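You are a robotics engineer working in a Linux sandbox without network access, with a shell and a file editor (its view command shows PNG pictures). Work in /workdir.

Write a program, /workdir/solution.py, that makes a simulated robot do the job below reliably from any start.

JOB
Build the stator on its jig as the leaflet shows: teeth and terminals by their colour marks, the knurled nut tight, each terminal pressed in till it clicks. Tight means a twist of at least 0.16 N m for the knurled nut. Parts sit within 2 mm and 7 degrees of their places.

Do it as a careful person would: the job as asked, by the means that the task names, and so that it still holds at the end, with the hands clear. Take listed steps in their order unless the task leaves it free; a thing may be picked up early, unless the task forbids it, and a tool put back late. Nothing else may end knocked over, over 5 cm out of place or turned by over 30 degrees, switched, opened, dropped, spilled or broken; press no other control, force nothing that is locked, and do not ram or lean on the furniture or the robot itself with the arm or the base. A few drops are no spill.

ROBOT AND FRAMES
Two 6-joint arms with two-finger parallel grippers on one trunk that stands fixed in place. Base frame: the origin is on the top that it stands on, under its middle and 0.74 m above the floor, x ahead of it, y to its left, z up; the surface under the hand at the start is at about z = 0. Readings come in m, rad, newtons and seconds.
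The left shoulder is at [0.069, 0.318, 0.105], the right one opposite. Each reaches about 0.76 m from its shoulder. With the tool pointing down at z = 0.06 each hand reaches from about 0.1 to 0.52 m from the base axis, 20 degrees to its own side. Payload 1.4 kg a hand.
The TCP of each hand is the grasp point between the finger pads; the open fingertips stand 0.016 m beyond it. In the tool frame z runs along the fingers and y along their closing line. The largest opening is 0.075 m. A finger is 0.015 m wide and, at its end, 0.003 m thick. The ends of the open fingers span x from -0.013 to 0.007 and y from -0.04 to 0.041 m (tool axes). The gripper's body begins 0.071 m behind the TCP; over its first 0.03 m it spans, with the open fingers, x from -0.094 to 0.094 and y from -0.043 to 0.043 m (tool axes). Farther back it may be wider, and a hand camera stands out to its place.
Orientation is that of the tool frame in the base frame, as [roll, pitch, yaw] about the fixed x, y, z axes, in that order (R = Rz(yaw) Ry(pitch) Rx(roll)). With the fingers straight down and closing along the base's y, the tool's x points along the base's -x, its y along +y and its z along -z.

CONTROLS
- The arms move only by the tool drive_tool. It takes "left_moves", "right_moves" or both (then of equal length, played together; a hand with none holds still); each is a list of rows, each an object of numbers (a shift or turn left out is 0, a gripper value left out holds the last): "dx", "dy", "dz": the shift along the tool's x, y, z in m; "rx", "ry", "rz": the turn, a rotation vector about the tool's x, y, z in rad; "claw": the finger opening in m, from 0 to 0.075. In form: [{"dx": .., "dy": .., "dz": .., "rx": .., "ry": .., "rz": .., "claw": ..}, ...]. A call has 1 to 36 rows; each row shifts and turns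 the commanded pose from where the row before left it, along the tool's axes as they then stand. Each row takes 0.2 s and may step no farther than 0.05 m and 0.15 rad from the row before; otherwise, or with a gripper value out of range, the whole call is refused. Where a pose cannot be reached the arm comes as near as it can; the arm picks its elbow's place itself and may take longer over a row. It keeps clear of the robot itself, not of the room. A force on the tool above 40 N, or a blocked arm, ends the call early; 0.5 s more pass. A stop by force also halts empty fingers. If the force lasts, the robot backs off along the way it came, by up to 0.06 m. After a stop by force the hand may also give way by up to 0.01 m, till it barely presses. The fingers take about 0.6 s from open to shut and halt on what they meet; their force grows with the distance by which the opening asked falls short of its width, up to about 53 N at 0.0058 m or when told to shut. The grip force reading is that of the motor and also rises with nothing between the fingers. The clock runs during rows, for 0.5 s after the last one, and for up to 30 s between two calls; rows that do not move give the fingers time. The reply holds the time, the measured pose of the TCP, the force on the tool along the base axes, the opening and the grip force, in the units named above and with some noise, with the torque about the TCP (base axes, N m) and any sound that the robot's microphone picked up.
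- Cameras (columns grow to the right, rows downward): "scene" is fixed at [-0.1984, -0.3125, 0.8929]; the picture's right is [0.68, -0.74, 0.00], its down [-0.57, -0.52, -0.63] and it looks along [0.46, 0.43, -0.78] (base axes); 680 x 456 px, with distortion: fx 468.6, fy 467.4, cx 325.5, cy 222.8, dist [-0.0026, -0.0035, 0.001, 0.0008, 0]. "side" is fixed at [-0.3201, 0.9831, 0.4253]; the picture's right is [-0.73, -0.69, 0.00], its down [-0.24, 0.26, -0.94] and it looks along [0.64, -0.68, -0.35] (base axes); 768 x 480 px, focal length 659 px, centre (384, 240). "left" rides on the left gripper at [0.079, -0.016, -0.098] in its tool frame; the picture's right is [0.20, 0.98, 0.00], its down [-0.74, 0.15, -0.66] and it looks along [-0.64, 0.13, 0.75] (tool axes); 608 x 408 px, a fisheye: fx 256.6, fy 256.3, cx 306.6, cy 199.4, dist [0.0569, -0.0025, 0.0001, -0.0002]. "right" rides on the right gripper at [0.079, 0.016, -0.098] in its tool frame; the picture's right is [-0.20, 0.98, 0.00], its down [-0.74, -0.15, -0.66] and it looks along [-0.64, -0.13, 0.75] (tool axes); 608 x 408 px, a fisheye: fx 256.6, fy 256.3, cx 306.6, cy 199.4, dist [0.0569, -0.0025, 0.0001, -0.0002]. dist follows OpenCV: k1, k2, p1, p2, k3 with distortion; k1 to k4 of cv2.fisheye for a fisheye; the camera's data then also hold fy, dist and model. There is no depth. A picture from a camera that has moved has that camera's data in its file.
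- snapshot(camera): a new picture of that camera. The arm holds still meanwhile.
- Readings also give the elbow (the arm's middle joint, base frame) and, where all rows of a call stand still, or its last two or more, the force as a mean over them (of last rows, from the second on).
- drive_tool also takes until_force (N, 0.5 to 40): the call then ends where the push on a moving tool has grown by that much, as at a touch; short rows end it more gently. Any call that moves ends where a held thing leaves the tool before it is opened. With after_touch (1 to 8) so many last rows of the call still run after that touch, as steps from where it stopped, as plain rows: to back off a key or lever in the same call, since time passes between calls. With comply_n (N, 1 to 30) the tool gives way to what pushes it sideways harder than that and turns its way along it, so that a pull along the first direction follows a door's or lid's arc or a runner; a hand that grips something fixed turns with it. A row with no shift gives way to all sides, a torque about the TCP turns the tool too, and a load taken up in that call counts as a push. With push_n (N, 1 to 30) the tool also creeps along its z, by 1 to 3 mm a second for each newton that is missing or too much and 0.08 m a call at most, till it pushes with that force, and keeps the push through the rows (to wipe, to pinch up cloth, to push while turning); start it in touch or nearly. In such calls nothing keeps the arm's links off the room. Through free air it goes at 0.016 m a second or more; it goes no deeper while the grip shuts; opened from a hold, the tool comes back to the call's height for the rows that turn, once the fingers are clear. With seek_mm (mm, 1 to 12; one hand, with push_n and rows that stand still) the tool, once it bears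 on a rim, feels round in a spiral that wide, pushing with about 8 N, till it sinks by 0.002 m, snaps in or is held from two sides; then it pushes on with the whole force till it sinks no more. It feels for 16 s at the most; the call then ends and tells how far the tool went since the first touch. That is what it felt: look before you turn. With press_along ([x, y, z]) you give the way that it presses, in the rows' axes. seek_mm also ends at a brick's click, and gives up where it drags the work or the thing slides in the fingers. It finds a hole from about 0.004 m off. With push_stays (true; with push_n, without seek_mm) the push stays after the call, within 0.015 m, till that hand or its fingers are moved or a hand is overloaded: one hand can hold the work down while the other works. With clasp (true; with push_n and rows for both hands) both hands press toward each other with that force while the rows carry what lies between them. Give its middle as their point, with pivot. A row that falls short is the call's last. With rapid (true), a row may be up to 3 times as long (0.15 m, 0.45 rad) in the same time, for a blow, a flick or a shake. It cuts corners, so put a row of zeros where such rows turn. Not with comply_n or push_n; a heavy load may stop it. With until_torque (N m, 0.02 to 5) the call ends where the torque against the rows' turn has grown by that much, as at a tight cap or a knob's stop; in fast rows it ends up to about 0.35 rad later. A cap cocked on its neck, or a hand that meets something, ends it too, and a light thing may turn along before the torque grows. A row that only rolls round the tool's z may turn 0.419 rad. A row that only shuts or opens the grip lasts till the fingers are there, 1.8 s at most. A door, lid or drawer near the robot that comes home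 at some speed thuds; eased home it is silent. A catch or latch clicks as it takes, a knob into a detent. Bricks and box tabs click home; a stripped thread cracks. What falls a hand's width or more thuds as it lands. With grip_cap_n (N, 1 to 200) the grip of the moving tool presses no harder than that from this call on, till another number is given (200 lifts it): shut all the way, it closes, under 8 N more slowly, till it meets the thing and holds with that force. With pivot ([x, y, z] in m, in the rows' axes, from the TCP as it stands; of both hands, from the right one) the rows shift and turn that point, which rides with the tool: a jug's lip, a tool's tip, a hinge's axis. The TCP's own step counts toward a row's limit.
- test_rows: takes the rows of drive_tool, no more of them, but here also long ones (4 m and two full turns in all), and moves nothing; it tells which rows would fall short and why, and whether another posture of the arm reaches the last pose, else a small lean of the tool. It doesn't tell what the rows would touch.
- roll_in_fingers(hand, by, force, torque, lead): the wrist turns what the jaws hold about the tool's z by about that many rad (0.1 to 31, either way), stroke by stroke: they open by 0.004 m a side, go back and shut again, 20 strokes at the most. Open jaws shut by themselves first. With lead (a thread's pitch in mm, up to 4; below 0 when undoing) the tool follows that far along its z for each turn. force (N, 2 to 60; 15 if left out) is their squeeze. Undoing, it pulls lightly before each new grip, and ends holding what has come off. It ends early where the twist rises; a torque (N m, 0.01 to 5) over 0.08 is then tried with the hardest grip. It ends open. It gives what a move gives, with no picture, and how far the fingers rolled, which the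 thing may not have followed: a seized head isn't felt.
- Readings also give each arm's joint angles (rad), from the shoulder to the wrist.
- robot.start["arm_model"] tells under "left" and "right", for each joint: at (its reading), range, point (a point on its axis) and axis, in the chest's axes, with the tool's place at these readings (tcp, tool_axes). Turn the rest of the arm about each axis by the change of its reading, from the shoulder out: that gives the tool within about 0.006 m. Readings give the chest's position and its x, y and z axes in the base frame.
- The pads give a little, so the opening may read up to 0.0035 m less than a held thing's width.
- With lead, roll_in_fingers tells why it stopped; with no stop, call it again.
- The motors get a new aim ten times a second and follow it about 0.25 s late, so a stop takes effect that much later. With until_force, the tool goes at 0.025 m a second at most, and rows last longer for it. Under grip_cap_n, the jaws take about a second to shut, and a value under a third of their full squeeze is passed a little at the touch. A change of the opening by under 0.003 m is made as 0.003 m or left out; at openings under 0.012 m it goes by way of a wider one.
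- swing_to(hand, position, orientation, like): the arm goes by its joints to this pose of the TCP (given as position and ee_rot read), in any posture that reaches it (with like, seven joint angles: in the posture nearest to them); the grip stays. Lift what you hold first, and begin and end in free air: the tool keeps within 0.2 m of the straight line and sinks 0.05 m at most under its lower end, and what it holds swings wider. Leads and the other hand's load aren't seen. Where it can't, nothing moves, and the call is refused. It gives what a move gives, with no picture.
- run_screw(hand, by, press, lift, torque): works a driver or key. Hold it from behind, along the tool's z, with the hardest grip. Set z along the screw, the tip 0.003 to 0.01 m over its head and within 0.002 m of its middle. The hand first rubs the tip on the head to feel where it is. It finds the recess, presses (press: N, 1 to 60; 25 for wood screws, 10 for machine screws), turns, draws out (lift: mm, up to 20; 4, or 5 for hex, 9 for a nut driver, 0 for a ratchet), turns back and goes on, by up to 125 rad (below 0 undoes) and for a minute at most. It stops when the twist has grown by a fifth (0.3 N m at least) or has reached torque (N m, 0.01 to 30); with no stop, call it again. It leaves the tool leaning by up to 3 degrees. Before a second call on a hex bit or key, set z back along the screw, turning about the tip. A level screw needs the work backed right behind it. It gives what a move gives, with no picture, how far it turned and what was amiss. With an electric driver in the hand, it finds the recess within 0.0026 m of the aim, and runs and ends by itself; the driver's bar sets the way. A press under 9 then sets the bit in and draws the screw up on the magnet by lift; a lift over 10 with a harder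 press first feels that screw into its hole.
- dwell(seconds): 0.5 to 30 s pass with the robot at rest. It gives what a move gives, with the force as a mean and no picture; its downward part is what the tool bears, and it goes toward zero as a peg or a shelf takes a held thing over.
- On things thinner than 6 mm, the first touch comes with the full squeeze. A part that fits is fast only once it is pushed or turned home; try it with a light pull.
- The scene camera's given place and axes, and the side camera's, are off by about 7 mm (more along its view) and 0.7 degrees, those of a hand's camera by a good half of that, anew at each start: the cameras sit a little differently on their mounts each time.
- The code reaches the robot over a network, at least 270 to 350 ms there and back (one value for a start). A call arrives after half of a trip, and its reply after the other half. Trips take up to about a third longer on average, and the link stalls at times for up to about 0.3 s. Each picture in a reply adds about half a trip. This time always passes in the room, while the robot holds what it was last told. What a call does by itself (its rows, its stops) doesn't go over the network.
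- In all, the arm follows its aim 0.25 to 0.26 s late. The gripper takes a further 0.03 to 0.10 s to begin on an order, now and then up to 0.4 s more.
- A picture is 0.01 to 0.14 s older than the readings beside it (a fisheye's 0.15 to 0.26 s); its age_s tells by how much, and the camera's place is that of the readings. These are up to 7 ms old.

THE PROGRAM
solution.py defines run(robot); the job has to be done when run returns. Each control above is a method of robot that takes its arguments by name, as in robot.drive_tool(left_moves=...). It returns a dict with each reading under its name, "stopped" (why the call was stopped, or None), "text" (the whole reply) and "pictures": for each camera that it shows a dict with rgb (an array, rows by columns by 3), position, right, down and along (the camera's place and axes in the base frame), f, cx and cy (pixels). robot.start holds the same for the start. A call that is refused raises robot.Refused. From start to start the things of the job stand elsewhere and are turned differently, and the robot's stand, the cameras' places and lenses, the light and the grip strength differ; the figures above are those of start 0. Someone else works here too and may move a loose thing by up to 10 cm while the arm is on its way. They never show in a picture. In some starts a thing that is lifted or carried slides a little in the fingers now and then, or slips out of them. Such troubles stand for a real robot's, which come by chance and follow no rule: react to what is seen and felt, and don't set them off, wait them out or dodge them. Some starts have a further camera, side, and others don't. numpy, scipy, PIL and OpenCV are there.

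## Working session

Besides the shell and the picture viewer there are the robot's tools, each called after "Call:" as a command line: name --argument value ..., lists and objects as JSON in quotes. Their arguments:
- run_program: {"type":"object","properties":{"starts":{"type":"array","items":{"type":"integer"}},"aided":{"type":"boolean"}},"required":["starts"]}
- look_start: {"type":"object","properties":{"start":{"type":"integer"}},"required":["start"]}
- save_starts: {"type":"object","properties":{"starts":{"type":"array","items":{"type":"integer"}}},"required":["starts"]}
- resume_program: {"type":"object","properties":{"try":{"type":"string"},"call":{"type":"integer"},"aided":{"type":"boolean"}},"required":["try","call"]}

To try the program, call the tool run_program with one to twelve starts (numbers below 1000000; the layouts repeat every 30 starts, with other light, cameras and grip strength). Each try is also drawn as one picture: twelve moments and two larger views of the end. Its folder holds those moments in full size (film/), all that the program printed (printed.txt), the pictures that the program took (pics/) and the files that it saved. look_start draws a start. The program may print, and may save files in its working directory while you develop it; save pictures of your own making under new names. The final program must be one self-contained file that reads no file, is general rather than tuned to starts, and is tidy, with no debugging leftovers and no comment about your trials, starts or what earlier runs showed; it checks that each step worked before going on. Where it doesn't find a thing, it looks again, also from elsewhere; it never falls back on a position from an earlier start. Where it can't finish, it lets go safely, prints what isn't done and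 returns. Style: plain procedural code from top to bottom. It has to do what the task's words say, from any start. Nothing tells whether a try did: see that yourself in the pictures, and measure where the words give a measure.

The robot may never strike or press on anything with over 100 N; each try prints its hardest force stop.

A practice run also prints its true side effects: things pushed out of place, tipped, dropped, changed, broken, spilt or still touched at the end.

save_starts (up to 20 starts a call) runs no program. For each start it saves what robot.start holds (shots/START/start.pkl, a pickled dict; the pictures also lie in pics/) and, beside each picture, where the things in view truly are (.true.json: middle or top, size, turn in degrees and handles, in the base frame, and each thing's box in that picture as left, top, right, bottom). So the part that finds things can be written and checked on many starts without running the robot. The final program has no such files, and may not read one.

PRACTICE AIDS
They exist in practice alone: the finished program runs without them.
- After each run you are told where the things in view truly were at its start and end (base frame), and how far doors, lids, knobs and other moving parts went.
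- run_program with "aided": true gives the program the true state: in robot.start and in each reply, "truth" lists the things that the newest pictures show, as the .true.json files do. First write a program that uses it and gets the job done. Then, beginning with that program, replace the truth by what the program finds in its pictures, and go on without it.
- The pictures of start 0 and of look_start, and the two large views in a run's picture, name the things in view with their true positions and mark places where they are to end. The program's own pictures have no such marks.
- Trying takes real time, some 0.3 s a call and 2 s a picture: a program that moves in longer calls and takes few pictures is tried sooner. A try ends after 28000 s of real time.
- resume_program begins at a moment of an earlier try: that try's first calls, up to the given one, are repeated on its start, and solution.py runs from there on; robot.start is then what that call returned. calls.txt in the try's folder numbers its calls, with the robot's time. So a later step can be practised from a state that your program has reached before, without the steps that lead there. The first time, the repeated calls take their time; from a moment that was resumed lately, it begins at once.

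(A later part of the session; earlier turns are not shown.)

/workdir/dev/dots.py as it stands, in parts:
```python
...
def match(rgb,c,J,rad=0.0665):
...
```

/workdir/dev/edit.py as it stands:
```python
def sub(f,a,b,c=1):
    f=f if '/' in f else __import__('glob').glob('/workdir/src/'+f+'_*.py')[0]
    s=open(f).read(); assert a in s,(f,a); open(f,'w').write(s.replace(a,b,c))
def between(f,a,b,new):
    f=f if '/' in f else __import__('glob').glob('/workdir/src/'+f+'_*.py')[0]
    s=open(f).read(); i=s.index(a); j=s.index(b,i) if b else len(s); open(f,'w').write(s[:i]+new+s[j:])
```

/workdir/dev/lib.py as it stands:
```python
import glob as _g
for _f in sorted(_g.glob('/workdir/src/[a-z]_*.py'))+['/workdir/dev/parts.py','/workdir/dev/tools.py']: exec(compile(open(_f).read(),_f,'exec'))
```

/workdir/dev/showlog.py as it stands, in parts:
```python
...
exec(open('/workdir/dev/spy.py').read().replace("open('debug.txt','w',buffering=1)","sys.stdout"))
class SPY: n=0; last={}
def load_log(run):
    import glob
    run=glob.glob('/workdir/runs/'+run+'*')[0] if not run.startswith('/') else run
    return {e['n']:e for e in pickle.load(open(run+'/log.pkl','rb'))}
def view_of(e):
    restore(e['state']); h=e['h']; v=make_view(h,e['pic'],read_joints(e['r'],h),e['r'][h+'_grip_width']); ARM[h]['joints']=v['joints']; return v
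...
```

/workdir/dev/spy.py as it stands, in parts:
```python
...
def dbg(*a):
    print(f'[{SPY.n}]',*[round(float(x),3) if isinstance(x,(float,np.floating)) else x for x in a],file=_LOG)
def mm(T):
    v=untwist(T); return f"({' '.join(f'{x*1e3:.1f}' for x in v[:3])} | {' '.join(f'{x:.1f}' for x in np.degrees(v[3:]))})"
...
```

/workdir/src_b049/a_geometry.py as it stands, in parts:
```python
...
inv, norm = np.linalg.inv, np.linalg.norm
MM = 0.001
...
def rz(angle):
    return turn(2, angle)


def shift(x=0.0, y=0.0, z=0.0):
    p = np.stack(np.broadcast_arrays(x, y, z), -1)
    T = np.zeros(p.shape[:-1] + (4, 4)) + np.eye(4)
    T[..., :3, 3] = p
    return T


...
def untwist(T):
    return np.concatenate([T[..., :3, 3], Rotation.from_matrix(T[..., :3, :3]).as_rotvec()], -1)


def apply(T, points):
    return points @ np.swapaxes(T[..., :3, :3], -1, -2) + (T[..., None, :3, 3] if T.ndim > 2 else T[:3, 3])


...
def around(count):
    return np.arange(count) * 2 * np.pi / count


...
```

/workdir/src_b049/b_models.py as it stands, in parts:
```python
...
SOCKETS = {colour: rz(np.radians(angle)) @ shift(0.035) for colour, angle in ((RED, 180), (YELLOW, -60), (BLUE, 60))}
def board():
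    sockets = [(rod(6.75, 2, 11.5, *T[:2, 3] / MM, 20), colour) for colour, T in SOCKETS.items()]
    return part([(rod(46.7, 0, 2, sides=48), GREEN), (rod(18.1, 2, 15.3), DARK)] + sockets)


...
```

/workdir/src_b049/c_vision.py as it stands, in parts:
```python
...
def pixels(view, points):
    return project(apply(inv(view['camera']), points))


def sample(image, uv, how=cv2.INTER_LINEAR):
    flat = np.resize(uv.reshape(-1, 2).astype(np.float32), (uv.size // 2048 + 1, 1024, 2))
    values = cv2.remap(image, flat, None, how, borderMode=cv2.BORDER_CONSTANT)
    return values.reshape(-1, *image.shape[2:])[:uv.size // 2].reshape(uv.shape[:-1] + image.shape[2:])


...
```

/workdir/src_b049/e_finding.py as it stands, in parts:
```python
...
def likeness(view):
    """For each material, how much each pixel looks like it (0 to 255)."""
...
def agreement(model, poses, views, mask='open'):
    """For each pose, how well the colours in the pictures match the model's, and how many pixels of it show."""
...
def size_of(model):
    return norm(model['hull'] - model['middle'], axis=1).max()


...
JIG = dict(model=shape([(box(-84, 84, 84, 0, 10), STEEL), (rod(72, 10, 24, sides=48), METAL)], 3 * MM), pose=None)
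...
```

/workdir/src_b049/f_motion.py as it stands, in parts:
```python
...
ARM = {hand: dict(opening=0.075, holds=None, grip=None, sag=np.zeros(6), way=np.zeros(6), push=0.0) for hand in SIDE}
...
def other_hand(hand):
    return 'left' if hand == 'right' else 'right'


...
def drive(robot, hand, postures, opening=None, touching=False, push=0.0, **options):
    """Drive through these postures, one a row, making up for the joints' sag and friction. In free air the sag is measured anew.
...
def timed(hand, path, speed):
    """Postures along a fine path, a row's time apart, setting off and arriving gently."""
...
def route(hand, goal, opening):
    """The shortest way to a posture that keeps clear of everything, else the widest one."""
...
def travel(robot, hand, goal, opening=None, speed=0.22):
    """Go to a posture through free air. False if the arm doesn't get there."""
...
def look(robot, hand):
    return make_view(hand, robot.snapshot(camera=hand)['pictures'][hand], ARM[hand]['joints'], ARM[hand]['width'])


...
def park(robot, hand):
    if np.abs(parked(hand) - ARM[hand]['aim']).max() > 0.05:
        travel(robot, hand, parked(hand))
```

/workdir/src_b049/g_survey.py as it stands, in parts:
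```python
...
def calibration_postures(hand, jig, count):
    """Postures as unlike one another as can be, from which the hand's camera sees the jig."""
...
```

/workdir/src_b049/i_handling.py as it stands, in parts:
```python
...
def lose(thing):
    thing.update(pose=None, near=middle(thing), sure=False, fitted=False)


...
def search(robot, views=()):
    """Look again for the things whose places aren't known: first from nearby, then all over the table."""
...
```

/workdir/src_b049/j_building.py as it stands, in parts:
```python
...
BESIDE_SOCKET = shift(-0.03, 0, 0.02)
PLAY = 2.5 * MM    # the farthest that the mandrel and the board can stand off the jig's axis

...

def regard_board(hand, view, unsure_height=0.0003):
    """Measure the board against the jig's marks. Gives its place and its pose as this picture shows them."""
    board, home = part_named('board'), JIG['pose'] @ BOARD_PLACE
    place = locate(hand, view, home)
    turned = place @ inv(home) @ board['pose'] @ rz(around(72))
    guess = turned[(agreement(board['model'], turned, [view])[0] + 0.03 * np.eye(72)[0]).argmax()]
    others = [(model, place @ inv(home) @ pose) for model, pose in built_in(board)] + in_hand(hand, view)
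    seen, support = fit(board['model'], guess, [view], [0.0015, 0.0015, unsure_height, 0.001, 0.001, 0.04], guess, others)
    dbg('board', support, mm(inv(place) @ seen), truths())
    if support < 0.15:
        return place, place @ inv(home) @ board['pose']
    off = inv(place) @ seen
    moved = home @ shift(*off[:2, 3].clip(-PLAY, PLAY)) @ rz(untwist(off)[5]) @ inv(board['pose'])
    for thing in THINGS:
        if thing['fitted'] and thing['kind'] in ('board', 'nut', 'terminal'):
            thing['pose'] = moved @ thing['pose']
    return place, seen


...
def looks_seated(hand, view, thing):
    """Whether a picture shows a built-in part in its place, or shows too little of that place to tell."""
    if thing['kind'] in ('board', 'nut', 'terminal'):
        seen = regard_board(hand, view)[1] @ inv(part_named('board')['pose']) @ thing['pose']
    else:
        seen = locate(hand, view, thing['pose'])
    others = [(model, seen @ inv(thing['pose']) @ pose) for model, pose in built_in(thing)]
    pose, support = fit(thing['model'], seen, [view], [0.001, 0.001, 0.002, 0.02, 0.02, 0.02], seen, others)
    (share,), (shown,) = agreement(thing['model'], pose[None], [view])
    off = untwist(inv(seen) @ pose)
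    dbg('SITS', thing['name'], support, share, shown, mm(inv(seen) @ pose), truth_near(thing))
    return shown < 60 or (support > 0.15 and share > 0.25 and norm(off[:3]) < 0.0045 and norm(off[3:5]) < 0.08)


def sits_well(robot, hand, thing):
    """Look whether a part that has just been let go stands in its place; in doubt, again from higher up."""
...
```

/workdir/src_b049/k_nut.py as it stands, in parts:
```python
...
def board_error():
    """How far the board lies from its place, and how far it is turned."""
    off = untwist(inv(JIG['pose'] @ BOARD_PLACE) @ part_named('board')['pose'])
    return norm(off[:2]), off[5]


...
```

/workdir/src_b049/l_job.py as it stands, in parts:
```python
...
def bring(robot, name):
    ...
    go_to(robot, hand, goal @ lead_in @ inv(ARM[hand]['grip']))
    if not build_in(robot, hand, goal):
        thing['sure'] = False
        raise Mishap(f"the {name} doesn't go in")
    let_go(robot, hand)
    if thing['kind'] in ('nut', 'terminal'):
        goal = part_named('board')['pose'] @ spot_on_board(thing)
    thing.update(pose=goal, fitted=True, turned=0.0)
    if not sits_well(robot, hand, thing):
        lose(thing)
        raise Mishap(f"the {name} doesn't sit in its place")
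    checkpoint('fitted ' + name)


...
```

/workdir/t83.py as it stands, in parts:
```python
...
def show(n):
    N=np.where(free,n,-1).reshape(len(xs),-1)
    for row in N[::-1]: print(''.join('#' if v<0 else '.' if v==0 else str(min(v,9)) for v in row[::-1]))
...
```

```bash
cd /workdir && grep -h SITS runs/04[2-9]*/debug.txt | python3 -c "
import sys,re,numpy as np,collections
D=collections.defaultdict(list)
for l in sys.stdin:
    m=re.match(r'\[(\d+)\] SITS (?:\w+ )?(\w+) ([\d.]+) ([\d.]+) ([\d.]+) \((.*)\|(.*)\)',l)
    if not m: print(l); continue
    t=np.array(m[6].split(),float); r=np.array(m[7].split(),float)
    D[m[2]].append((float(m[3]),float(m[4]),float(m[5]),np.linalg.norm(t),np.linalg.norm(r[:2])))
np.set_printoptions(precision=2,suppress=True,linewidth=200)
for k,v in D.items():
    v=np.array(v); print(k,len(v)); 
    for j,nm in enumerate(['support','share','shown']): print('  ',nm,np.sort(v[:,j])[:8],np.median(v[:,j]))
    for j,nm in ((3,'off'),(4,'tilt')): print('  ',nm,np.sort(v[:,j])[::-1][:8],np.median(v[:,j]))
"; cat src/g_survey.py; sed -n 1,110p src/i_handling.py
```

```text
tooth 216
   support [0.34 0.35 0.37 0.37 0.38 0.38 0.4  0.4 ] 0.5654999999999999
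   share [0.44 0.44 0.45 0.46 0.46 0.46 0.46 0.46] 0.6924999999999999
   shown [1191.26 1222.57 1228.46 1235.41 1243.6  1247.73 1268.79 1270.98] 1636.757
   off [1.7  1.66 1.52 1.45 1.44 1.37 1.37 1.34] 0.5873515838972458
   tilt [1.99 1.26 1.2  1.17 1.17 1.1  1.   0.95] 0.31622776601683794
sleeve 20
   support [0.43 0.45 0.49 0.49 0.5  0.51 0.57 0.58] 0.585
   share [0.48 0.67 0.67 0.68 0.68 0.73 0.74 0.74] 0.7615000000000001
   shown [ 902.56  922.45 1095.44 1173.34 1194.94 1283.02 1289.11 1319.06] 1432.333
   off [5.19 5.13 4.04 3.32 3.   2.67 2.6  2.58] 1.9379471294448884
   tilt [3.01 1.97 1.71 1.49 1.36 1.3  1.21 1.17] 0.8999828524068288
mandrel 17
   support [0.33 0.44 0.44 0.47 0.48 0.48 0.48 0.49] 0.494
   share [0.55 0.56 0.58 0.62 0.62 0.62 0.63 0.65] 0.657
   shown [3186.5  3244.02 3340.16 3473.78 3480.09 3559.5  3570.93 3580.12] 3664.01
   off [4.11 3.36 2.71 2.53 2.48 2.36 2.31 2.26] 2.130727575266252
   tilt [2.04 1.92 1.8  1.79 1.61 1.55 1.51 1.4 ] 1.3892443989449805
board 17
   support [0.4  0.46 0.48 0.5  0.51 0.51 0.51 0.52] 0.537
   share [0.71 0.75 0.77 0.79 0.79 0.8  0.8  0.8 ] 0.81
   shown [11056.14 11402.16 11402.59 11666.64 11793.38 11929.7  11965.12 12174.24] 12571.738
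   off [0.58 0.51 0.47 0.35 0.3  0.3  0.3  0.28] 0.28284271247461906
   tilt [0.81 0.73 0.71 0.7  0.51 0.5  0.45 0.4 ] 0.36055512754639896
nut 20
   support [0.03 0.06 0.06 0.07 0.33 0.34 0.37 0.39] 0.4235
   share [0.   0.04 0.09 0.1  0.74 0.77 0.78 0.81] 0.8274999999999999
   shown [1453.62 1511.77 1914.17 1923.57 2042.57 2125.87 2182.13 2213.08] 2327.7799999999997
   off [2.65 1.53 1.08 1.05 0.9  0.9  0.87 0.81] 0.771192115464128
   tilt [0.81 0.81 0.63 0.61 0.54 0.51 0.51 0.41] 0.36055512754639896
terminal 48
   support [0.18 0.23 0.28 0.28 0.28 0.29 0.3  0.3 ] 0.3985
   share [0.02 0.03 0.5  0.55 0.56 0.62 0.66 0.66] 0.831
   shown [265.27 317.56 318.31 324.44 333.65 335.41 337.69 341.22] 356.217
   off [3.63 2.72 2.06 1.84 1.83 1.71 1.57 1.46] 1.1401669916930075
   tilt [2.01 1.1  0.85 0.81 0.8  0.72 0.71 0.67] 0.47855777342961825
# ---------------------------------------------------------------- the survey

SWEEP = [(1.1, 0.16, 0.16, 0.0), (0.3, 0.16, 0.16, 0.0), (-0.45, 0.16, 0.16, 0.0), (-1.2, 0.16, 0.16, 0.0), (-0.7, 0.24, 0.16, 0.2, -1.9),
         (-1.0, 0.3, 0.21, 0.3), (-0.35, 0.3, 0.21, 0.3), (0.3, 0.3, 0.21, 0.3), (0.95, 0.3, 0.21, 0.3), (0.8, 0.24, 0.16, 0.2, 1.9)]


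def calibration_postures(hand, jig, count):
    """Postures as unlike one another as can be, from which the hand's camera sees the jig."""
    facing = -SIDE[hand] * np.arctan2(*(inv(foot(hand)) @ jig)[[1, 0], 3])
    q = np.random.default_rng(0).uniform([facing - 0.8, -0.6, 0.5, -0.2, 0.8, -1.9], [facing + 0.8, 1.0, 2.3, 1.46, 2.35, 1.9], (30000, 6))
    tool = forward(hand, q)
    camera = tool @ mount(hand)
    distance = norm(camera[:, :3, 3] - jig[:3, 3], axis=1)
    fair = (camera[:, 2, 3] > 0.5 * distance) & (tool[:, 2, 2] < -0.6) & (tool[:, 2, 3] < 0.3) & (tool[:, 1, 3] * SIDE[hand] > -0.08)
    q, tool, distance = q[fair], tool[fair], distance[fair]
    fair = in_plain_view(hand, 0.075, tool, apply(jig, MARKS)).sum(1) > 10
    q, distance = q[fair], distance[fair]
    fair = clearance(hand, q, 0.075, FIXTURES, rough=True, floor=OVER_ALL - 0.02) > 0.02
    q = q[fair][np.argsort(distance[fair])[:120]]
    chosen = list(q[:1])
    while 0 < len(chosen) < count:
        chosen.append(q[norm((q[:, None] - chosen) * [1, 1, 1, 1, 1.3, 0.5], axis=2).min(1).argmax()])
    return sorted(chosen, key=lambda q: q[5])


def robot_fixtures():
    """The trunk, whose pole leans back, and the arms' feet."""
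    trunk = [rod(51, 0, 46, sides=16), box(-36, 36, 36, 46, 64), rod(33, 64, 100, sides=16), np.r_[rod(22, 90, 100, sides=12), rod(22, 440, 450, -120, sides=12)]]
    stand = [box(-42, 28, 101, 0, 4), rod(33, 0, 60, sides=16), lathe([(33, 55), (44, 80), (44, 130)], sides=16)]
    return [body([(corners, DARK) for corners in solids], pose) for solids, pose in ((trunk, np.eye(4)), (stand, foot('left')), (stand, foot('right')))]


def sweep(robot, astray):
    """Pictures of the whole table from both hands, with the jig's marks in them."""
    views = []
    for hand in SIDE:
        park(robot, other_hand(hand))
        for heading, *place in SWEEP:
            travel(robot, hand, posture(hand, heading + astray, *place))
            views.append(look(robot, hand))
            views[-1]['marks'] = find_marks(views[-1])
    return views


def survey(robot):
    """Find the jig, calibrate the arms on it, and find the things."""
    FIXTURES[:] = robot_fixtures() + [body([(box(465, 700, 900, 0, 450), DARK)], np.eye(4))]
    for hand in SIDE:
        note(robot.start, hand, guided=True)
    for hand in SIDE:
        glide(robot, hand, tool_pose(hand, posture(hand, -ARM[hand]['aim'][0], 0.24, 0.19, 0.2)), speed=0.15, opening=0.075)
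    views = []
    for astray in (0.0, 0.2, -0.2):
        views += sweep(robot, astray)
        if any(view['marks'] for view in views):
            break
    else:
        raise Mishap('the jig is not to be seen')
    tools = {hand: measure_fingertips(hand, [v for v in views if v['hand'] == hand]) for hand in SIDE}
    jig = calibrate(views, tools)
    for hand in SIDE:
        park(robot, other_hand(hand))
        for goal in calibration_postures(hand, jig, 7):
            travel(robot, hand, goal)
            views.append(look(robot, hand))
            views[-1]['marks'] = find_marks(views[-1])
    jig = calibrate(views, tools)
    balance_colours([develop(view) for view in views], jig)
    views = [develop(view) for view in views]
    JIG['pose'], LEAFLET['pose'] = jig, find_leaflet(views, jig)
    FIXTURES[:] = robot_fixtures() + [JIG, FIXTURES[-1] if LEAFLET['pose'] is None else LEAFLET]
    list_things()
    find_things(views, jig[:2, 3], TABLE)
    if any(t['pose'] is None for t in THINGS):
        search(robot, views)
    CRUISE['height'] = OVER_TEETH


# ---------------------------------------------------------------- taking and putting down

def lose(thing):
    thing.update(pose=None, near=middle(thing), sure=False, fitted=False)


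def outlook(hand, q, place):
    """How well a hand's camera sees a place on the table and its surroundings."""
    tool, points = tool_pose(hand, q), place * [1, 1, 0] + np.r_[grid([-0.06, 0.06], [-0.06, 0.06], [0.01]), grid([0], [0], [0, 0.02, 0.04, 0.06])]
    return in_plain_view(hand, 0.075, tool, points).sum() / norm((tool @ mount(hand))[:3, 3] - place)


def search(robot, views=()):
    """Look again for the things whose places aren't known: first from nearby, then all over the table."""
    lost = [t for t in THINGS if t['pose'] is None]
    spots = [t['near'] for t in lost if t['near'] is not None]
    centre, views = (spots[0] if spots else JIG['pose'][:3, 3]), list(views)
    stations = [(hand, posture(hand, heading + np.random.uniform(-0.15, 0.15), *place)) for hand in SIDE for heading, *place in SWEEP]
    stations.sort(key=lambda station: -outlook(*station, centre))
    CRUISE['height'] = OVER_ALL
    for group, patch in ((stations[:4], (centre[:2], (0.17, 0.17))), (stations[4:], (JIG['pose'][:2, 3], TABLE))):
        for hand, goal in sorted(group, key=lambda s: (s[0], s[1][0])):
            park(robot, other_hand(hand))
            travel(robot, hand, goal, 0.075)
            views.append(look(robot, hand))
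        find_things(views, *patch)
        dbg('search', [(t['name'], t['pose'] is not None and middle(t).round(3), round(t['merit'], 2)) for t in lost])
        if all(t['pose'] is not None for t in lost if t['near'] is not None) and spots:
            break
    for thing in lost:
        thing['near'] = None
    CRUISE['height'] = OVER_TEETH


def inspect(robot, hand, thing, unsure=0.005, earlier=(), strictness=1.0):
    """Look at a resting thing from close by and bring its pose up to date. Gives the picture."""
    before = thing['pose']  # dev
    view = look(robot, hand)
    support, share = settle(thing, [*earlier, view], unsure, True)
    dbg('inspect', thing['name'], support, share, mm(inv(before) @ thing['pose']), truth_near(thing))
    if support < 0.2 * strictness or share < max(0.25, 0.75 - support) * strictness:
        lose(thing)
        raise Mishap(f"the {thing['name']} isn't where it was seen")
    return view


def viewpoint(thing, hands, earlier=()):
    """A hand and its posture for seeing a long thing side-on, and otherwise than the earlier pictures do; None if there is none."""
    place, options = middle(thing), []
    tools = shift(*place) @ compose(compose(rz(around(12)), ry(np.radians(np.arange(-70, 35, 14)))), DOWN @ shift(z=np.array([-0.045, -0.075])))
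    for hand in hands:
        q, sight = joints_for(hand, tools), unit((tools @ mount(hand))[:, :3, 3] - place)
        costs = np.abs(sight @ thing['pose'][:3, 2]) + 8 * norm(tools[:, :3, 3] - place, axis=1) + 2 * norm(place - foot(hand)[:3, 3])
        costs += 0.1 * norm(q - ARM[hand]['aim'], axis=1) + 0.15 * np.random.random(len(q))
        costs -= 30 * gap_to(surroundings(thing), place + sight[:, None] * np.linspace(0.03, 0.11, 9)[:, None], enough=0.015)
        for view in earlier:
            costs += 1.5 * np.exp(-(norm(sight - unit(view['camera'][:3, 3] - place), axis=1) / 0.6) ** 2)
        q, costs = q[ease(q) > 0.1], costs[ease(q) > 0.1]
        if len(q):
            clear = (clearance(hand, q, 0.045, surroundings()) > 0.012) & (nearness_to_robot(hand, q) < 0.3)
            options += zip(costs[clear], [hand] * len(q), q[clear].tolist())
    return min(options)[1:] if options else None


def study(robot, thing):
    """Make sure from two sides how a long thing lies. A terminal's ends differ so little that each picture judges them by itself."""
    hands, views = tuple(SIDE), []
    while len(views) < 2 and (found := viewpoint(thing, hands, views)):
        hand, goal = found
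        park(robot, other_hand(hand))
        travel(robot, hand, np.array(goal), 0.045)
        hands, views = [hand], views + [inspect(robot, hand, thing, earlier=views)]
    if thing['kind'] == 'terminal':
        spread, ways = [0.005, 0.005, 0.003, 0.01, 0.01, 0.1], [thing['pose'], *rivals(thing, views, True)]
        votes = [[fit(thing['model'], pose, [view], spread)[1] for view in views] for pose in ways]
        dbg('votes', np.round(votes, 2).tolist())
        thing['pose'] = ways[np.sum(votes, axis=1).argmax()]
    thing['sure'] = len(views) == 2


def built_in(*without):
    return [(t['model'], t['pose']) for t in THINGS if t['fitted'] and not any(t is other for other in without)]


def regard_load(hand, view, unsure=1.0):
    """Measure how the thing lies in the fingers: near where it was, or farther off if it has slid. False if it doesn't look as it should.
    A terminal shows end-on, so that its lean can't be told and its edges may mislead; only its colour tells that it has slid."""
    arm = ARM[hand]
    model, pose, end_on = arm['holds']['model'], view['tool'] @ arm['grip'], arm['holds']['kind'] == 'terminal'
    spread = np.r_[0.0015, 0.0006, 0.0015, [0.005] * 3 if end_on else [0.012, 0.05, 0.015]]
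    poses, supports = zip(*[fit(model, pose, [view], spread * size, view['tool'] @ shift(z=0.011), built_in()) for size in (unsure, 3.0)])
    shares = agreement(model, np.array(poses), [view])[0]
    best = np.argmax((shares + [0.08, 0]) if end_on else (supports + 0.4 * shares + [0.05, 0]))
    dbg('load', best, np.round(supports, 2), shares.round(2), mm(inv(pose) @ poses[best]))
    arm['grip'] = inv(view['tool']) @ poses[best]
    return supports[best] > 0.15


def fingertip_height(tool):
    return apply(tool, hand_balls(0.02)[:, :3])[:, 2].min()


def held(hand):
    return here(hand) @ ARM[hand]['grip']


def carry(robot, hand, *poses, **options):
    """Move the held thing through these poses."""
    return glide(robot, hand, *[pose @ inv(ARM[hand]['grip']) for pose in poses], **options)
```

```bash
cd /workdir && grep -H -A2 "SITS sleeve" runs/04[2-9]*/debug.txt | grep -E "SITS|MISHAP" | cut -c1-190; grep -H "SITS mandrel" runs/04[2-9]*/debug.txt | cut -c1-190;  grep -H "SITS nut 0.0" runs/04[2-9]*/debug.txt | cut -c1-190; sed -n 110,231p src/i_handling.py
```

```text
runs/042_start36/debug.txt:[515] SITS sleeve 0.49 0.68 1774.024 (0.7 -0.3 -0.2 | 0.0 -0.2 -0.2) T[0.24,-0.226,0.039]90/0
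runs/042_start39/debug.txt:[405] SITS sleeve 0.599 0.737 1447.699 (1.7 -0.2 0.3 | 0.0 -1.0 1.0) T[0.29,0.224,0.039]91/0
runs/042_start55/debug.txt:[443] SITS sleeve 0.503 0.681 2035.296 (0.8 2.5 0.5 | 1.2 -0.5 -1.4) T[0.289,0.226,0.039]-91/0
runs/042_start61/debug.txt:[473] SITS sleeve 0.581 0.746 1453.703 (1.4 0.7 0.1 | -0.1 -0.9 -0.1) T[0.291,0.224,0.039]-90/0
runs/042_start76/debug.txt:[672] SITS sleeve 0.747 0.82 1757.444 (-1.6 -0.9 1.2 | 0.4 0.8 -0.9) T[0.289,0.226,0.039]-91/0
runs/042_start80/debug.txt:[524] SITS sleeve 0.621 0.827 1173.342 (0.6 0.6 1.2 | -1.1 -0.5 1.2) T[0.291,0.125,0.039]-89/0
runs/047_start32/debug.txt:[434] SITS sleeve 0.6 0.729 1283.02 (1.4 0.3 0.1 | 0.1 -0.8 -1.0) T[0.29,0.024,0.039]89/0
runs/047_start45/debug.txt:[496] SITS sleeve 0.605 0.807 1289.112 (-1.8 -0.2 0.1 | -0.1 0.4 0.2) T[0.29,-0.176,0.039]-90/0
runs/047_start49/debug.txt:[632] SITS sleeve 0.575 0.759 1319.062 (1.7 0.2 0.1 | -0.0 -0.7 -0.5) T[0.29,-0.176,0.039]89/0
runs/047_start56/debug.txt:[600] SITS sleeve 0.606 0.764 1445.217 (1.7 0.6 -0.1 | -0.2 -0.6 -0.1) T[0.291,0.224,0.039]90/0
runs/047_start77/debug.txt:[469] SITS sleeve 0.593 0.737 1330.358 (1.7 1.0 0.5 | -0.4 -1.1 -0.9) T[0.291,0.024,0.039]89/0
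runs/047_start98/debug.txt:[579] SITS sleeve 0.433 0.67 2028.161 (0.7 -0.8 3.9 | 2.9 -0.8 -0.7) T[0.289,0.026,0.039]89/0
runs/049_start104/debug.txt:[568] SITS sleeve 0.588 0.477 2834.166 (-0.1 -1.2 2.3 | 0.2 1.7 1.5) 
runs/049_start108/debug.txt:[498] SITS sleeve 0.512 0.92 1095.438 (-0.5 3.5 -3.8 | -0.5 0.3 0.5) 
runs/049_start108/debug.txt:[500] SITS sleeve 0.59 0.956 902.556 (-0.8 0.6 -0.5 | 0.7 0.4 2.6) 
runs/049_start111/debug.txt:[420] SITS sleeve 0.451 0.668 1455.372 (0.6 2.9 1.5 | -0.3 0.3 -1.8) 
runs/049_start125/debug.txt:[457] SITS sleeve 0.58 0.783 1558.031 (-1.7 -0.1 0.7 | 0.4 1.3 0.4) 
runs/049_start132/debug.txt:[508] SITS sleeve 0.582 0.886 1419.449 (-1.0 -0.6 5.0 | 0.8 1.8 -0.6) 
runs/049_start132/debug.txt:[510] SITS sleeve 0.486 0.917 922.451 (-0.5 -0.8 -2.4 | -0.1 -0.5 -0.7) 
runs/049_start148/debug.txt:[478] SITS sleeve 0.614 0.917 1194.936 (0.1 -0.1 3.0 | 1.1 1.0 0.9) 
runs/042_start36/debug.txt:[545] SITS mandrel 0.516 0.657 3789.048 (0.5 -0.4 2.0 | 1.5 -0.2 0.0) T[0.241,-0.226,0.065]-155/0
runs/042_start39/debug.txt:[433] SITS mandrel 0.565 0.625 3664.01 (0.6 0.2 2.4 | 1.2 -0.7 0.1) T[0.291,0.225,0.065]-172/0
runs/042_start55/debug.txt:[471] SITS mandrel 0.544 0.782 3683.724 (1.6 0.6 0.8 | -0.2 -1.6 -0.0) T[0.29,0.226,0.065]-65/0
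runs/042_start61/debug.txt:[499] SITS mandrel 0.536 0.633 3961.454 (0.3 -0.2 1.0 | 0.3 1.2 0.1) T[0.291,0.224,0.065]-14/0
runs/042_start76/debug.txt:[696] SITS mandrel 0.48 0.646 3738.108 (0.3 -0.1 1.0 | 1.1 -0.5 -0.1) T[0.291,0.225,0.065]-105/0
runs/042_start80/debug.txt:[551] SITS mandrel 0.466 0.548 3685.089 (-0.0 -0.7 2.0 | -0.6 -1.7 0.1) T[0.29,0.125,0.065]82/0
runs/047_start32/debug.txt:[461] SITS mandrel 0.54 0.719 3244.02 (1.0 -0.7 1.9 | -0.4 -2.0 -0.0) T[0.29,0.025,0.065]-124/0
runs/047_start45/debug.txt:[526] SITS mandrel 0.504 0.699 3580.117 (-1.1 0.3 1.8 | 1.9 0.3 -0.1) T[0.289,-0.175,0.065]117/0
runs/047_start49/debug.txt:[661] SITS mandrel 0.325 0.686 4116.496 (0.5 -0.1 2.3 | 0.5 -0.7 0.1) T[0.29,-0.174,0.065]33/0
runs/047_start56/debug.txt:[630] SITS mandrel 0.515 0.759 3186.499 (-0.2 -1.0 1.3 | -0.4 -1.1 -0.2) T[0.289,0.225,0.065]141/0
runs/047_start98/debug.txt:[623] SITS mandrel 0.494 0.619 3570.926 (1.0 -0.3 2.3 | 0.4 -1.5 0.0) T[0.29,0.024,0.065]-38/0
runs/049_start104/debug.txt:[600] SITS mandrel 0.485 0.728 3690.271 (-0.3 -1.0 2.5 | -1.1 0.0 0.0) 
runs/049_start108/debug.txt:[530] SITS mandrel 0.48 0.557 3473.776 (1.5 -0.1 3.0 | -1.1 -0.8 -0.1) 
runs/049_start111/debug.txt:[449] SITS mandrel 0.545 0.763 3340.159 (0.2 -0.1 1.0 | -0.8 -1.6 -0.0) 
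runs/049_start125/debug.txt:[491] SITS mandrel 0.441 0.779 3559.503 (0.0 -0.3 1.9 | -0.0 -1.4 0.1) 
runs/049_start132/debug.txt:[537] SITS mandrel 0.444 0.616 3480.087 (-0.7 0.1 2.2 | 0.8 0.6 0.1) 
runs/049_start148/debug.txt:[506] SITS mandrel 0.487 0.579 3700.745 (1.2 0.5 3.9 | -0.1 -0.8 0.0) 
runs/042_start36/debug.txt:[595] SITS nut 0.033 0.0 1914.167 (-0.1 -0.4 -1.0 | 0.1 -0.1 -0.0) T[0.193,-0.297,0.024]-33/58
runs/042_start36/debug.txt:[597] SITS nut 0.066 0.042 1511.773 (-0.0 0.5 0.4 | -0.2 -0.0 -0.0) T[0.193,-0.297,0.024]-33/58
runs/047_start98/debug.txt:[674] SITS nut 0.064 0.099 2042.571 (1.0 -0.5 2.4 | 0.1 0.3 -0.0) T[0.268,0.057,0.089]10/180
runs/047_start98/debug.txt:[676] SITS nut 0.056 0.087 1453.623 (0.2 0.5 -0.9 | -0.1 0.1 0.0) T[0.268,0.057,0.089]10/180


def rise(robot, hand):
    """Lift the hand straight up, till its fingers are above the loose things beside them."""
    tool = here(hand)
    tops = [heights(t).max() for t in movable(surroundings()) if norm((middle(t) - tool[:3, 3])[:2]) < 0.04]
    more = max(tops, default=0.0) + 0.004 - fingertip_height(tool) - HOVER
    glide(robot, hand, *shift(z=HOVER + np.array([0.0, more] if more > 0 else [0.0])) @ tool, speed=0.06)


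def touch_down(robot, hand, pose):
    """Lower the tool through a pose till it meets something, by 9 mm too deep at most."""
    home_in(robot, hand, shift(z=0.009) @ pose, 1.5 * MM, 2)
    for depth in (0.0, 0.003, 0.006, 0.009):
        glide(robot, hand, shift(z=-depth) @ pose, speed=0.025, touching=True)
        dbg('down', depth, (here(hand) - pose)[:3, 3].round(4), ARM[hand]['reply'][hand + '_ft_force'])
        if (here(hand) - pose)[2, 3] + depth > 2.5 * MM:
            break


def confirm(robot, hand, thing, unsure, within, strictness=1.0):
    """Look whether a thing lies as it was thought to."""
    before = thing['pose']
    inspect(robot, hand, thing, unsure, strictness=strictness)
    moves = apply(thing['pose'], thing['model']['hull']) - apply(before, thing['model']['hull'])
    if norm(moves, axis=1).max() > 0.012 or norm(moves.mean(0)) > within:
        thing['sure'] = False
        raise Mishap(f"the {thing['name']} lies otherwise than it seemed")


def pick(robot, step):
    """Take a thing as planned and lift it. The try counts as a fumble till it has worked."""
    hand, thing, tool, arm = step['hand'], step['thing'], step['tool'], ARM[step['hand']]
    thing['pose'] = step['pose']
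    if not (allowed(robot, hand, shift(z=np.array([HOVER, -0.003])) @ thing['pose'] @ tool) and allowed(robot, hand, step['onward'], 0.006)):
        raise Mishap(f"the {hand} arm would meet the robot, carrying the {thing['name']} that way")
    FUMBLES.append(dict(kind=thing['kind'], place=middle(thing), grip=step['grip']))
    go_to(robot, hand, shift(z=HOVER) @ thing['pose'] @ tool, step['opening'])
    confirm(robot, hand, thing, 0.005, 0.012)
    grasp = thing['pose'] @ tool
    home_in(robot, hand, shift(z=0.6 * HOVER) @ grasp, 2 * MM)
    if fingertip_height(grasp) < heights(thing).min() + 0.004:
        touch_down(robot, hand, grasp)
        glide(robot, hand, shift(z=0.5 * MM) @ here(hand), speed=0.03, touching=True)
    else:
        home_in(robot, hand, grasp, 1.0 * MM)
    confirm(robot, hand, thing, 0.002, 0.005, strictness=0.55)    # the fingers now hide much of it
    off = untwist(inv(here(hand)) @ thing['pose'] @ tool)
    dbg('grip off', mm(twist(off)))
    if norm(off[:3]) > 6.5 * MM:
        raise Mishap(f"the fingers don't get round the {thing['name']}")
    thing['handled'] = True
    set_opening(robot, hand, 0.0)
    dbg('shut', arm['width'], step['width'], arm['reply'][hand + '_grip_force'])
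    if abs(arm['width'] + 1 * MM - step['width']) > 3.5 * MM:
        set_opening(robot, hand, step['opening'])
        thing['sure'] = False
        raise Mishap(f"the fingers missed the {thing['name']}")
    arm.update(holds=thing, grip=twist(off * [1, 0, 1, 0, 1, 0]) @ inv(tool))
    glide(robot, hand, shift(z=HOVER) @ grasp, speed=0.06)
    regard_load(hand, look(robot, hand))
    FUMBLES.pop()


def nudge(robot, thing):
    """Push a thing out of a corner, along the table. False if there is no way to."""
    for hand, tools in list_nudges(thing)[:30]:
        if allowed(robot, hand, tools):
            break
    else:
        return False
    before, push = middle(thing), (tools[-1] - tools[1])[:3, 3]
    dbg('NUDGE', hand, thing['name'], before.round(3), push.round(3), tools[1][:3, 2].round(2))
    for fumble in fumbles_with(thing):
        fumble['kind'] = None
    FUMBLES.append(dict(kind=None, place=before))
    go_to(robot, hand, tools[0], NARROW)
    confirm(robot, hand, thing, 0.005, 0.012)
    touch_down(robot, hand, shift(*middle(thing) - before) @ tools[1])
    start = shift(z=MM) @ here(hand)
    glide(robot, hand, start, shift(*push) @ start, shift(*0.85 * push) @ start, speed=0.03, touching=True)
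    dbg('pushed', mm(inv(shift(*0.85 * push) @ start) @ here(hand)), ARM[hand]['reply'][hand + '_ft_force'])
    thing.update(pose=shift(*push) @ thing['pose'], handled=True)
    rise(robot, hand)
    lose(thing)
    return True


def let_go(robot, hand, lift=0.0):
    """Take the load off the arm and open the fingers, at first so little that they steady the thing; then rise from it."""
    arm, pose = ARM[hand], held(hand)
    glide(robot, hand, shift(z=lift) @ here(hand), speed=0.03, touching=True)
    arm['holds']['pose'], arm['holds'] = pose, None
    for opening in arm['width'] + np.array([0.0045, 0.01]):
        set_opening(robot, hand, opening)
    rise(robot, hand)


def put_down(robot, hand, target):
    """Lower the held thing till the table bears it, and let go. A standing tooth tips over easily, but least from a lean toward its back."""
    arm, thing = ARM[hand], ARM[hand]['holds']
    standing = thing['kind'] == 'tooth' and is_upright(target)
    go_to(robot, hand, shift(z=HOVER) @ target @ inv(arm['grip']))
    regard_load(hand, look(robot, hand))
    touch_down(robot, hand, target @ ry(0.04 * standing) @ inv(arm['grip']))
    let_go(robot, hand, 0.8 * MM * standing)
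    thing['pose'] = shift(*(thing['pose'] - target)[:3, 3]) @ target
    inspect(robot, hand, thing)


def set_aside(robot, hand):
    """Put the held thing down on the handiest free spot, else back where it was taken."""
    arm, thing = ARM[hand], ARM[hand]['holds']
    spots = free_spots(thing)
    costs, postures = reach_costs(hand, (shift(z=np.array([HOVER, 0])) @ spots[:, None] @ inv(arm['grip']))[:, :, None])
    usable = np.isfinite(costs[:, 0])
    spots, costs, postures = spots[usable], costs[usable, 0], postures[usable, :, 0].swapaxes(0, 1)
    costs += crowding(hand, postures, np.full(len(spots), arm['width'] + ELBOW_ROOM), surroundings())
    costs += nearness_to_robot(hand, postures[-1]) + norm(spots[:, :3, 3] - [0.3, 0.2 * SIDE[hand], 0], axis=1)
    put_down(robot, hand, spots[costs.argmin()] if np.isfinite(costs).any() else thing['pose'])
```

```bash
cd /workdir && export OMP_NUM_THREADS=1 OPENBLAS_NUM_THREADS=1 && rm -rf src_b049x && cp -r src src_b049x && cat > /tmp/ed.py <<'E'
exec(open('/workdir/dev/edit.py').read())
sub('j','''PLAY = 2.5 * MM ''','''SOCKET_RIM = (rz(around(12)) @ shift(0.005, 0, 0.0115))[:, :3, 3]
PLAY = 2.5 * MM ''')
sub('j','''def regard_board(hand, view, unsure_height=0.0003):''','''def turn_to_sockets(view, pose):
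    """The board's pose, turned so that its sockets lie on their colours in a picture; unturned if they don't show."""
    turned, score = pose @ rz(around(72)), 0
    for colour, socket in SOCKETS.items():
        uv = pixels(view, apply(turned @ socket, SOCKET_RIM))
        score = score + (sample(view['open'], uv) * (sample(likeness(view)[colour], uv) / 255 - 0.3)).mean(1)
    return turned[score.argmax() if score.max() > 0.4 else 0]


def regard_board(hand, view, unsure_height=0.0003):''')
sub('j','''    turned = place @ inv(home) @ board['pose'] @ rz(around(72))
    guess = turned[(agreement(board['model'], turned, [view])[0] + 0.03 * np.eye(72)[0]).argmax()]
''','''    guess = turn_to_sockets(view, place @ inv(home) @ board['pose'])
''')
sub('j','''    off = untwist(inv(seen) @ pose)
    dbg('SITS\'''','''    off, within = untwist(inv(seen) @ pose), max(0.0045, 0.1 * size_of(thing['model']))
    dbg('SITS\'''')
sub('j','norm(off[:3]) < 0.0045 and','norm(off[:3]) < within and')
open('/workdir/src/j_building.py','a').write('''

def was_only_hidden(robot, hand, thing):
    """Search for a part that didn't show in its place. If it is nowhere else, look at that place from other sides."""
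    place = thing['pose']
    lose(thing)
    search(robot)
    if thing['pose'] is not None:
        return False
    thing.update(pose=place, fitted=True)
    park(robot, other_hand(hand))
    for goal in calibration_postures(hand, JIG['pose'], 2):
        travel(robot, hand, goal)
        if looks_seated(hand, look(robot, hand), thing):
            return True
    lose(thing)
    return False
''')
sub('l','''    if not sits_well(robot, hand, thing):
        lose(thing)
        raise''','''    if not (sits_well(robot, hand, thing) or was_only_hidden(robot, hand, thing)):
        raise''')
E
python3 /tmp/ed.py; tail -c 1200 src/j_building.py; grep -n "def travel" -A40 src/f_motion.py; cat dev/main.py; cat build.sh final.sh
```

```text
greement(thing['model'], pose[None], [view])
    off, within = untwist(inv(seen) @ pose), max(0.0045, 0.1 * size_of(thing['model']))
    dbg('SITS', thing['name'], support, share, shown, mm(inv(seen) @ pose), truth_near(thing))
    return shown < 60 or (support > 0.15 and share > 0.25 and norm(off[:3]) < within and norm(off[3:5]) < 0.08)


def sits_well(robot, hand, thing):
    """Look whether a part that has just been let go stands in its place; in doubt, again from higher up."""
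    if looks_seated(hand, look(robot, hand), thing):
        return True
    rise(robot, hand)
    return looks_seated(hand, look(robot, hand), thing)




def was_only_hidden(robot, hand, thing):
    """Search for a part that didn't show in its place. If it is nowhere else, look at that place from other sides."""
    place = thing['pose']
    lose(thing)
    search(robot)
    if thing['pose'] is not None:
        return False
    thing.update(pose=place, fitted=True)
    park(robot, other_hand(hand))
    for goal in calibration_postures(hand, JIG['pose'], 2):
        travel(robot, hand, goal)
        if looks_seated(hand, look(robot, hand), thing):
            return True
    lose(thing)
    return False
277:def travel(robot, hand, goal, opening=None, speed=0.22):
278-    """Go to a posture through free air. False if the arm doesn't get there."""
279-    for _ in range(3 if np.isfinite(goal).all() else 0):
280-        if ARM[hand]['barred']:
281-            back_off(robot, hand)
282-        path, margin = route(hand, goal, max(ARM[hand]['opening'], opening or 0))
283-        reply = drive(robot, hand, timed(hand, path, speed), opening)
284-        dbg('   travel', hand, round(margin * 1e3, 1), mm(inv(forward(hand, goal)) @ forward(hand, ARM[hand]['joints'])), (ARM[hand]['sag'] * 1e3).round())
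285-        if reply['stopped']:
286-            CRUISE['height'] = OVER_ALL
287-        elif norm((forward(hand, ARM[hand]['joints']) - forward(hand, goal))[:3, 3]) < 0.012:
288-            return True
289-    return False
290-
291-
292-def allowed(robot, hand, tools, leeway=0.0):
293-    """Whether the robot lets the hand travel to these poses, and stray from the last by this much. A refusal is kept in mind."""
294-    park(robot, other_hand(hand))
295-    postures = joints_for(hand, np.r_[tools, shift(*leeway * unit(grid([-1], [-1, 1], [-0.5])).T) @ tools[-1]])
296-    path = route(hand, postures[0], ARM[hand]['opening'])[0]
297-    path = np.r_[[ARM[hand]['sent']], path[np.linspace(0, len(path) - 1, 12).astype(int)[1:]], postures[np.isfinite(postures).all(1)][1:]]
298-    if 'would meet' not in robot.test_rows(**{hand + '_moves': rows_between(forward(hand, path))})['text']:
299-        return True
300-    REFUSED[hand].append(postures[len(tools) - 1])
301-    return False
302-
303-
304-def go_to(robot, hand, pose, opening=None):
305-    """Travel to a pose of the tool, with the other arm out of the way."""
306-    park(robot, other_hand(hand))
307-    if not travel(robot, hand, joints_for(hand, pose), opening):
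308-        raise Mishap(f"the {hand} hand doesn't get to its place")
309-
310-
311-def glide(robot, hand, *poses, speed=0.08, **options):
312-    """Move the tool in short straight lines through these true poses."""
313-    corners = np.array([ARM[hand]['aim']] + [joints_for(hand, T) for T in poses])
314-    corners = corners[np.isfinite(corners).all(1)]
315-    path = [corners[:1]]
316-    for a, b in zip(forward(hand, corners), forward(hand, corners[1:])):
317-        path.append(inverse(hand, a @ twist(np.outer(untwist(inv(a) @ b), np.linspace(0.1, 1, 10)))))
def run(robot):
    robot=Spy(robot)
    try:
        if not resumed():
            survey(robot); checkpoint('survey')
            dbg('missing',[t['name'] for t in THINGS if t['pose'] is None])
        build(robot)
        stand_back(robot)
        print('not done',not_done())
    except Exception:
        import traceback; dbg(traceback.format_exc())
    finally:
        dbg('END t',SPY.last.get('t')); save_log()
#!/bin/bash
cd /workdir; cat src/[a-y]_*.py "$@" > solution.py; python3 -m py_compile solution.py && wc -l solution.py
#!/bin/bash
cd /workdir
python3 - <<'P'
import glob, re
text = '\n'.join(open(f).read() for f in sorted(glob.glob('src/[a-y]_*.py')))
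lines = [l for l in text.split('\n') if not re.search(r'^\s*(dbg\(|checkpoint\(|SPY\.|TRACE|if .*: dbg\()|# dev$', l)]
text = re.sub(r'\n+(# -{20,} .*)\n+', r'\n\n\n\1\n\n', '\n'.join(lines))
text = re.sub(r'\n{4,}', '\n\n\n', text).strip() + '\n'
open('solution.py', 'w').write(text)
P
python3 -m py_compile solution.py && wc -l solution.py; grep -nE 'dbg|SPY|TRACE|checkpoint|truth' solution.py; true
```

```bash
cd /workdir && export OMP_NUM_THREADS=1 OPENBLAS_NUM_THREADS=1 && python3 - <<'E'
exec(open('/workdir/dev/edit.py').read())
sub('f','''        path, margin = route(hand, goal, max(ARM[hand]['opening'], opening or 0))
        reply = drive(robot, hand, timed(hand, path, speed), opening)
        dbg('   travel', hand, round(margin * 1e3, 1), mm(''','''        path = route(hand, goal, max(ARM[hand]['opening'], opening or 0))[0]
        reply = drive(robot, hand, timed(hand, path, speed), opening)
        dbg('   travel', hand, mm(''')
E
grep -n "route(" src/*.py
cat > t63.py <<'E'
exec(open('/workdir/dev/showlog.py').read())
import re,glob
said=[]
dbg=lambda *a:said.append(a)
runs=[d for d in sorted(glob.glob('/workdir/runs/04[279]_*')) if os.path.exists(d+'/debug.txt') and os.path.exists(d+'/log.pkl')]
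runs=runs[int(sys.argv[1])::2]
wrap=lambda a:(a+180)%360-180
diffs=[]
for d in runs:
    calls={}
    for line in open(d+'/debug.txt'):
        m=re.match(r'\[(\d+)\] board ([\d.]+) \(.*\| \S+ \S+ (\S+)\)',line)
        if m: calls[int(m[1])]=(float(m[2]),float(m[3]))
    if not calls: continue
    L=load_log(d)
    for n,(sup,yaw) in calls.items():
        if n not in L: continue
        v=view_of(L[n]); h=v['hand']; said.clear()
        regard_board(h,v,0.001); new=np.degrees(board_error()[1]); s=said[-1][1]
        T=L[n]['truth'] or []
        T=T['things'] if isinstance(T,dict) else T
        ty=[t['yaw']+90 for t in T if 'board' in t['name']]
        if ty: diffs.append((wrap(new-ty[0]),wrap(yaw-ty[0])))
        if abs(wrap(new-yaw))>1.2 or s<0.25: print(d[-14:],n,'old',sup,yaw,'new',round(s,2),round(new,1),'true',ty)
    del L
print('new/old err pct',np.percentile(np.abs(diffs),[50,90,99,100],axis=0).T)
E
(time python3 t63.py 0) > /tmp/o0 2>&1 & (time python3 t63.py 1) > /tmp/o1 2>&1; wait; cat /tmp/o0 /tmp/o1
```

```text
src/f_motion.py:248:def route(hand, goal, opening):
src/f_motion.py:282:        path = route(hand, goal, max(ARM[hand]['opening'], opening or 0))[0]
src/f_motion.py:296:    path = route(hand, postures[0], ARM[hand]['opening'])[0]
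Traceback (most recent call last):
  File "/workdir/t63.py", line 19, in <module>
    regard_board(h,v,0.001); new=np.degrees(board_error()[1]); s=said[-1][1]
    ~~~~~~~~~~~~^^^^^^^^^^^
  File "/workdir/src/j_building.py", line 111, in regard_board
    dbg('board', support, mm(inv(place) @ seen), truths())
                                                 ~~~~~~^^
  File "<string>", line 52, in truths
AttributeError: type object 'SPY' has no attribute 'truth'

real	0m2.701s
user	0m2.332s
sys	0m0.208s
Traceback (most recent call last):
  File "/workdir/t63.py", line 19, in <module>
    regard_board(h,v,0.001); new=np.degrees(board_error()[1]); s=said[-1][1]
    ~~~~~~~~~~~~^^^^^^^^^^^
  File "/workdir/src/j_building.py", line 111, in regard_board
    dbg('board', support, mm(inv(place) @ seen), truths())
                                                 ~~~~~~^^
  File "<string>", line 52, in truths
AttributeError: type object 'SPY' has no attribute 'truth'

real	0m2.623s
user	0m2.314s
sys	0m0.175s
```

```bash
cd /workdir && export OMP_NUM_THREADS=1 OPENBLAS_NUM_THREADS=1 && sed -i 's/^class SPY: n=0; last={}/class SPY: n=0; last={}; truth=None/' dev/showlog.py && sed -n 246,276p src/f_motion.py; (time python3 t63.py 0) > /tmp/o0 2>&1 & (cd /workdir; export OMP_NUM_THREADS=1 OPENBLAS_NUM_THREADS=1; sleep 1; time python3 t63.py 1) > /tmp/o1 2>&1; wait; cat /tmp/o0 /tmp/o1
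```

```text
def route(hand, goal, opening):
    """The shortest way to a posture that keeps clear of everything, else the widest one."""
    start, bodies, load = ARM[hand]['aim'], surroundings(), load_points(hand)
    ups, downs = perches(hand, start), perches(hand, goal)
    underside = hand_balls(opening, True)[:, :3] if load is None else np.r_[hand_balls(opening, True)[:, :3], load]
    best = (-np.inf, None)
    for i, j in sorted(grid(range(len(ups)), range(len(downs))).tolist(), key=lambda pair: sum(pair) + 0.3 * max(pair)):
        path = through(np.array([start, ups[i], downs[j], goal]))
        tools = tool_pose(hand, path)
        from_ends, heights = tools[:, None, :3, 3] - tools[[0, -1], :3, 3], apply(tools, underside)[..., 2].min(1)
        margin = 0.2 * (heights + 5 * MM - np.minimum(CRUISE['height'], (heights[[0, -1]] + 0.6 * norm(from_ends[..., :2], axis=2)).min(1))).min()
        if margin > best[0]:
            gaps = np.minimum(clearance(hand, path, opening, bodies, load, True, -0.005), gap_to_robot(hand, path) + 0.003)
            margin = min(margin, (gaps - np.minimum(0.02, (gaps[[0, -1]] + 0.15 * norm(from_ends, axis=2)).min(1) - 2 * MM)).min())
            best = max(best, (margin, path), key=lambda way: way[0])
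        if best[0] >= 0:
            break
    return best[1], best[0]


def back_off(robot, hand):
    """Leave the edge of what the robot allows, by a short move that leads away from its body and keeps clear of the things."""
    q = joints_for(hand, shift(*0.025 * unit(grid([-1, 0, 1], [-1, 0, 1], [0, 1])).T) @ here(hand))
    q = q[slack(q) > 0.01]
    room = clearance(hand, q, ARM[hand]['opening'], surroundings(), load_points(hand), floor=-0.005)
    merit = gap_to_robot(hand, q) + 3 * np.minimum(room, 0.006) + 0.004 * np.random.random(len(q))
    glide(robot, hand, *tool_pose(hand, q[np.argsort(-merit)[:1]]), speed=0.05)


ns/042_start55 639 old 0.423 -22.7 new 0.58 -32.1 true [-32.0]
ns/047_start49 1244 old 0.402 -3.5 new 0.45 -5.0 true [-5.0]
s/049_start132 714 old 0.339 -92.0 new 0.52 -3.6 true []
new/old err pct [[0.2318 0.5348 0.6803 0.8661]
 [0.2    0.6    1.1    9.3   ]]

real	1m7.381s
user	1m5.182s
sys	0m1.335s
ns/042_start80 898 old 0.313 9.3 new 0.33 2.7 true [2.0]
s/049_start108 789 old 0.442 -127.4 new 0.5 -0.3 true []
s/049_start108 791 old 0.414 -127.7 new 0.45 -1.1 true []
new/old err pct [[0.2386 0.5758 0.8384 0.9134]
 [0.3    0.6    0.978  7.3   ]]

real	1m7.623s
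user	1m5.182s
sys	0m1.495s
```

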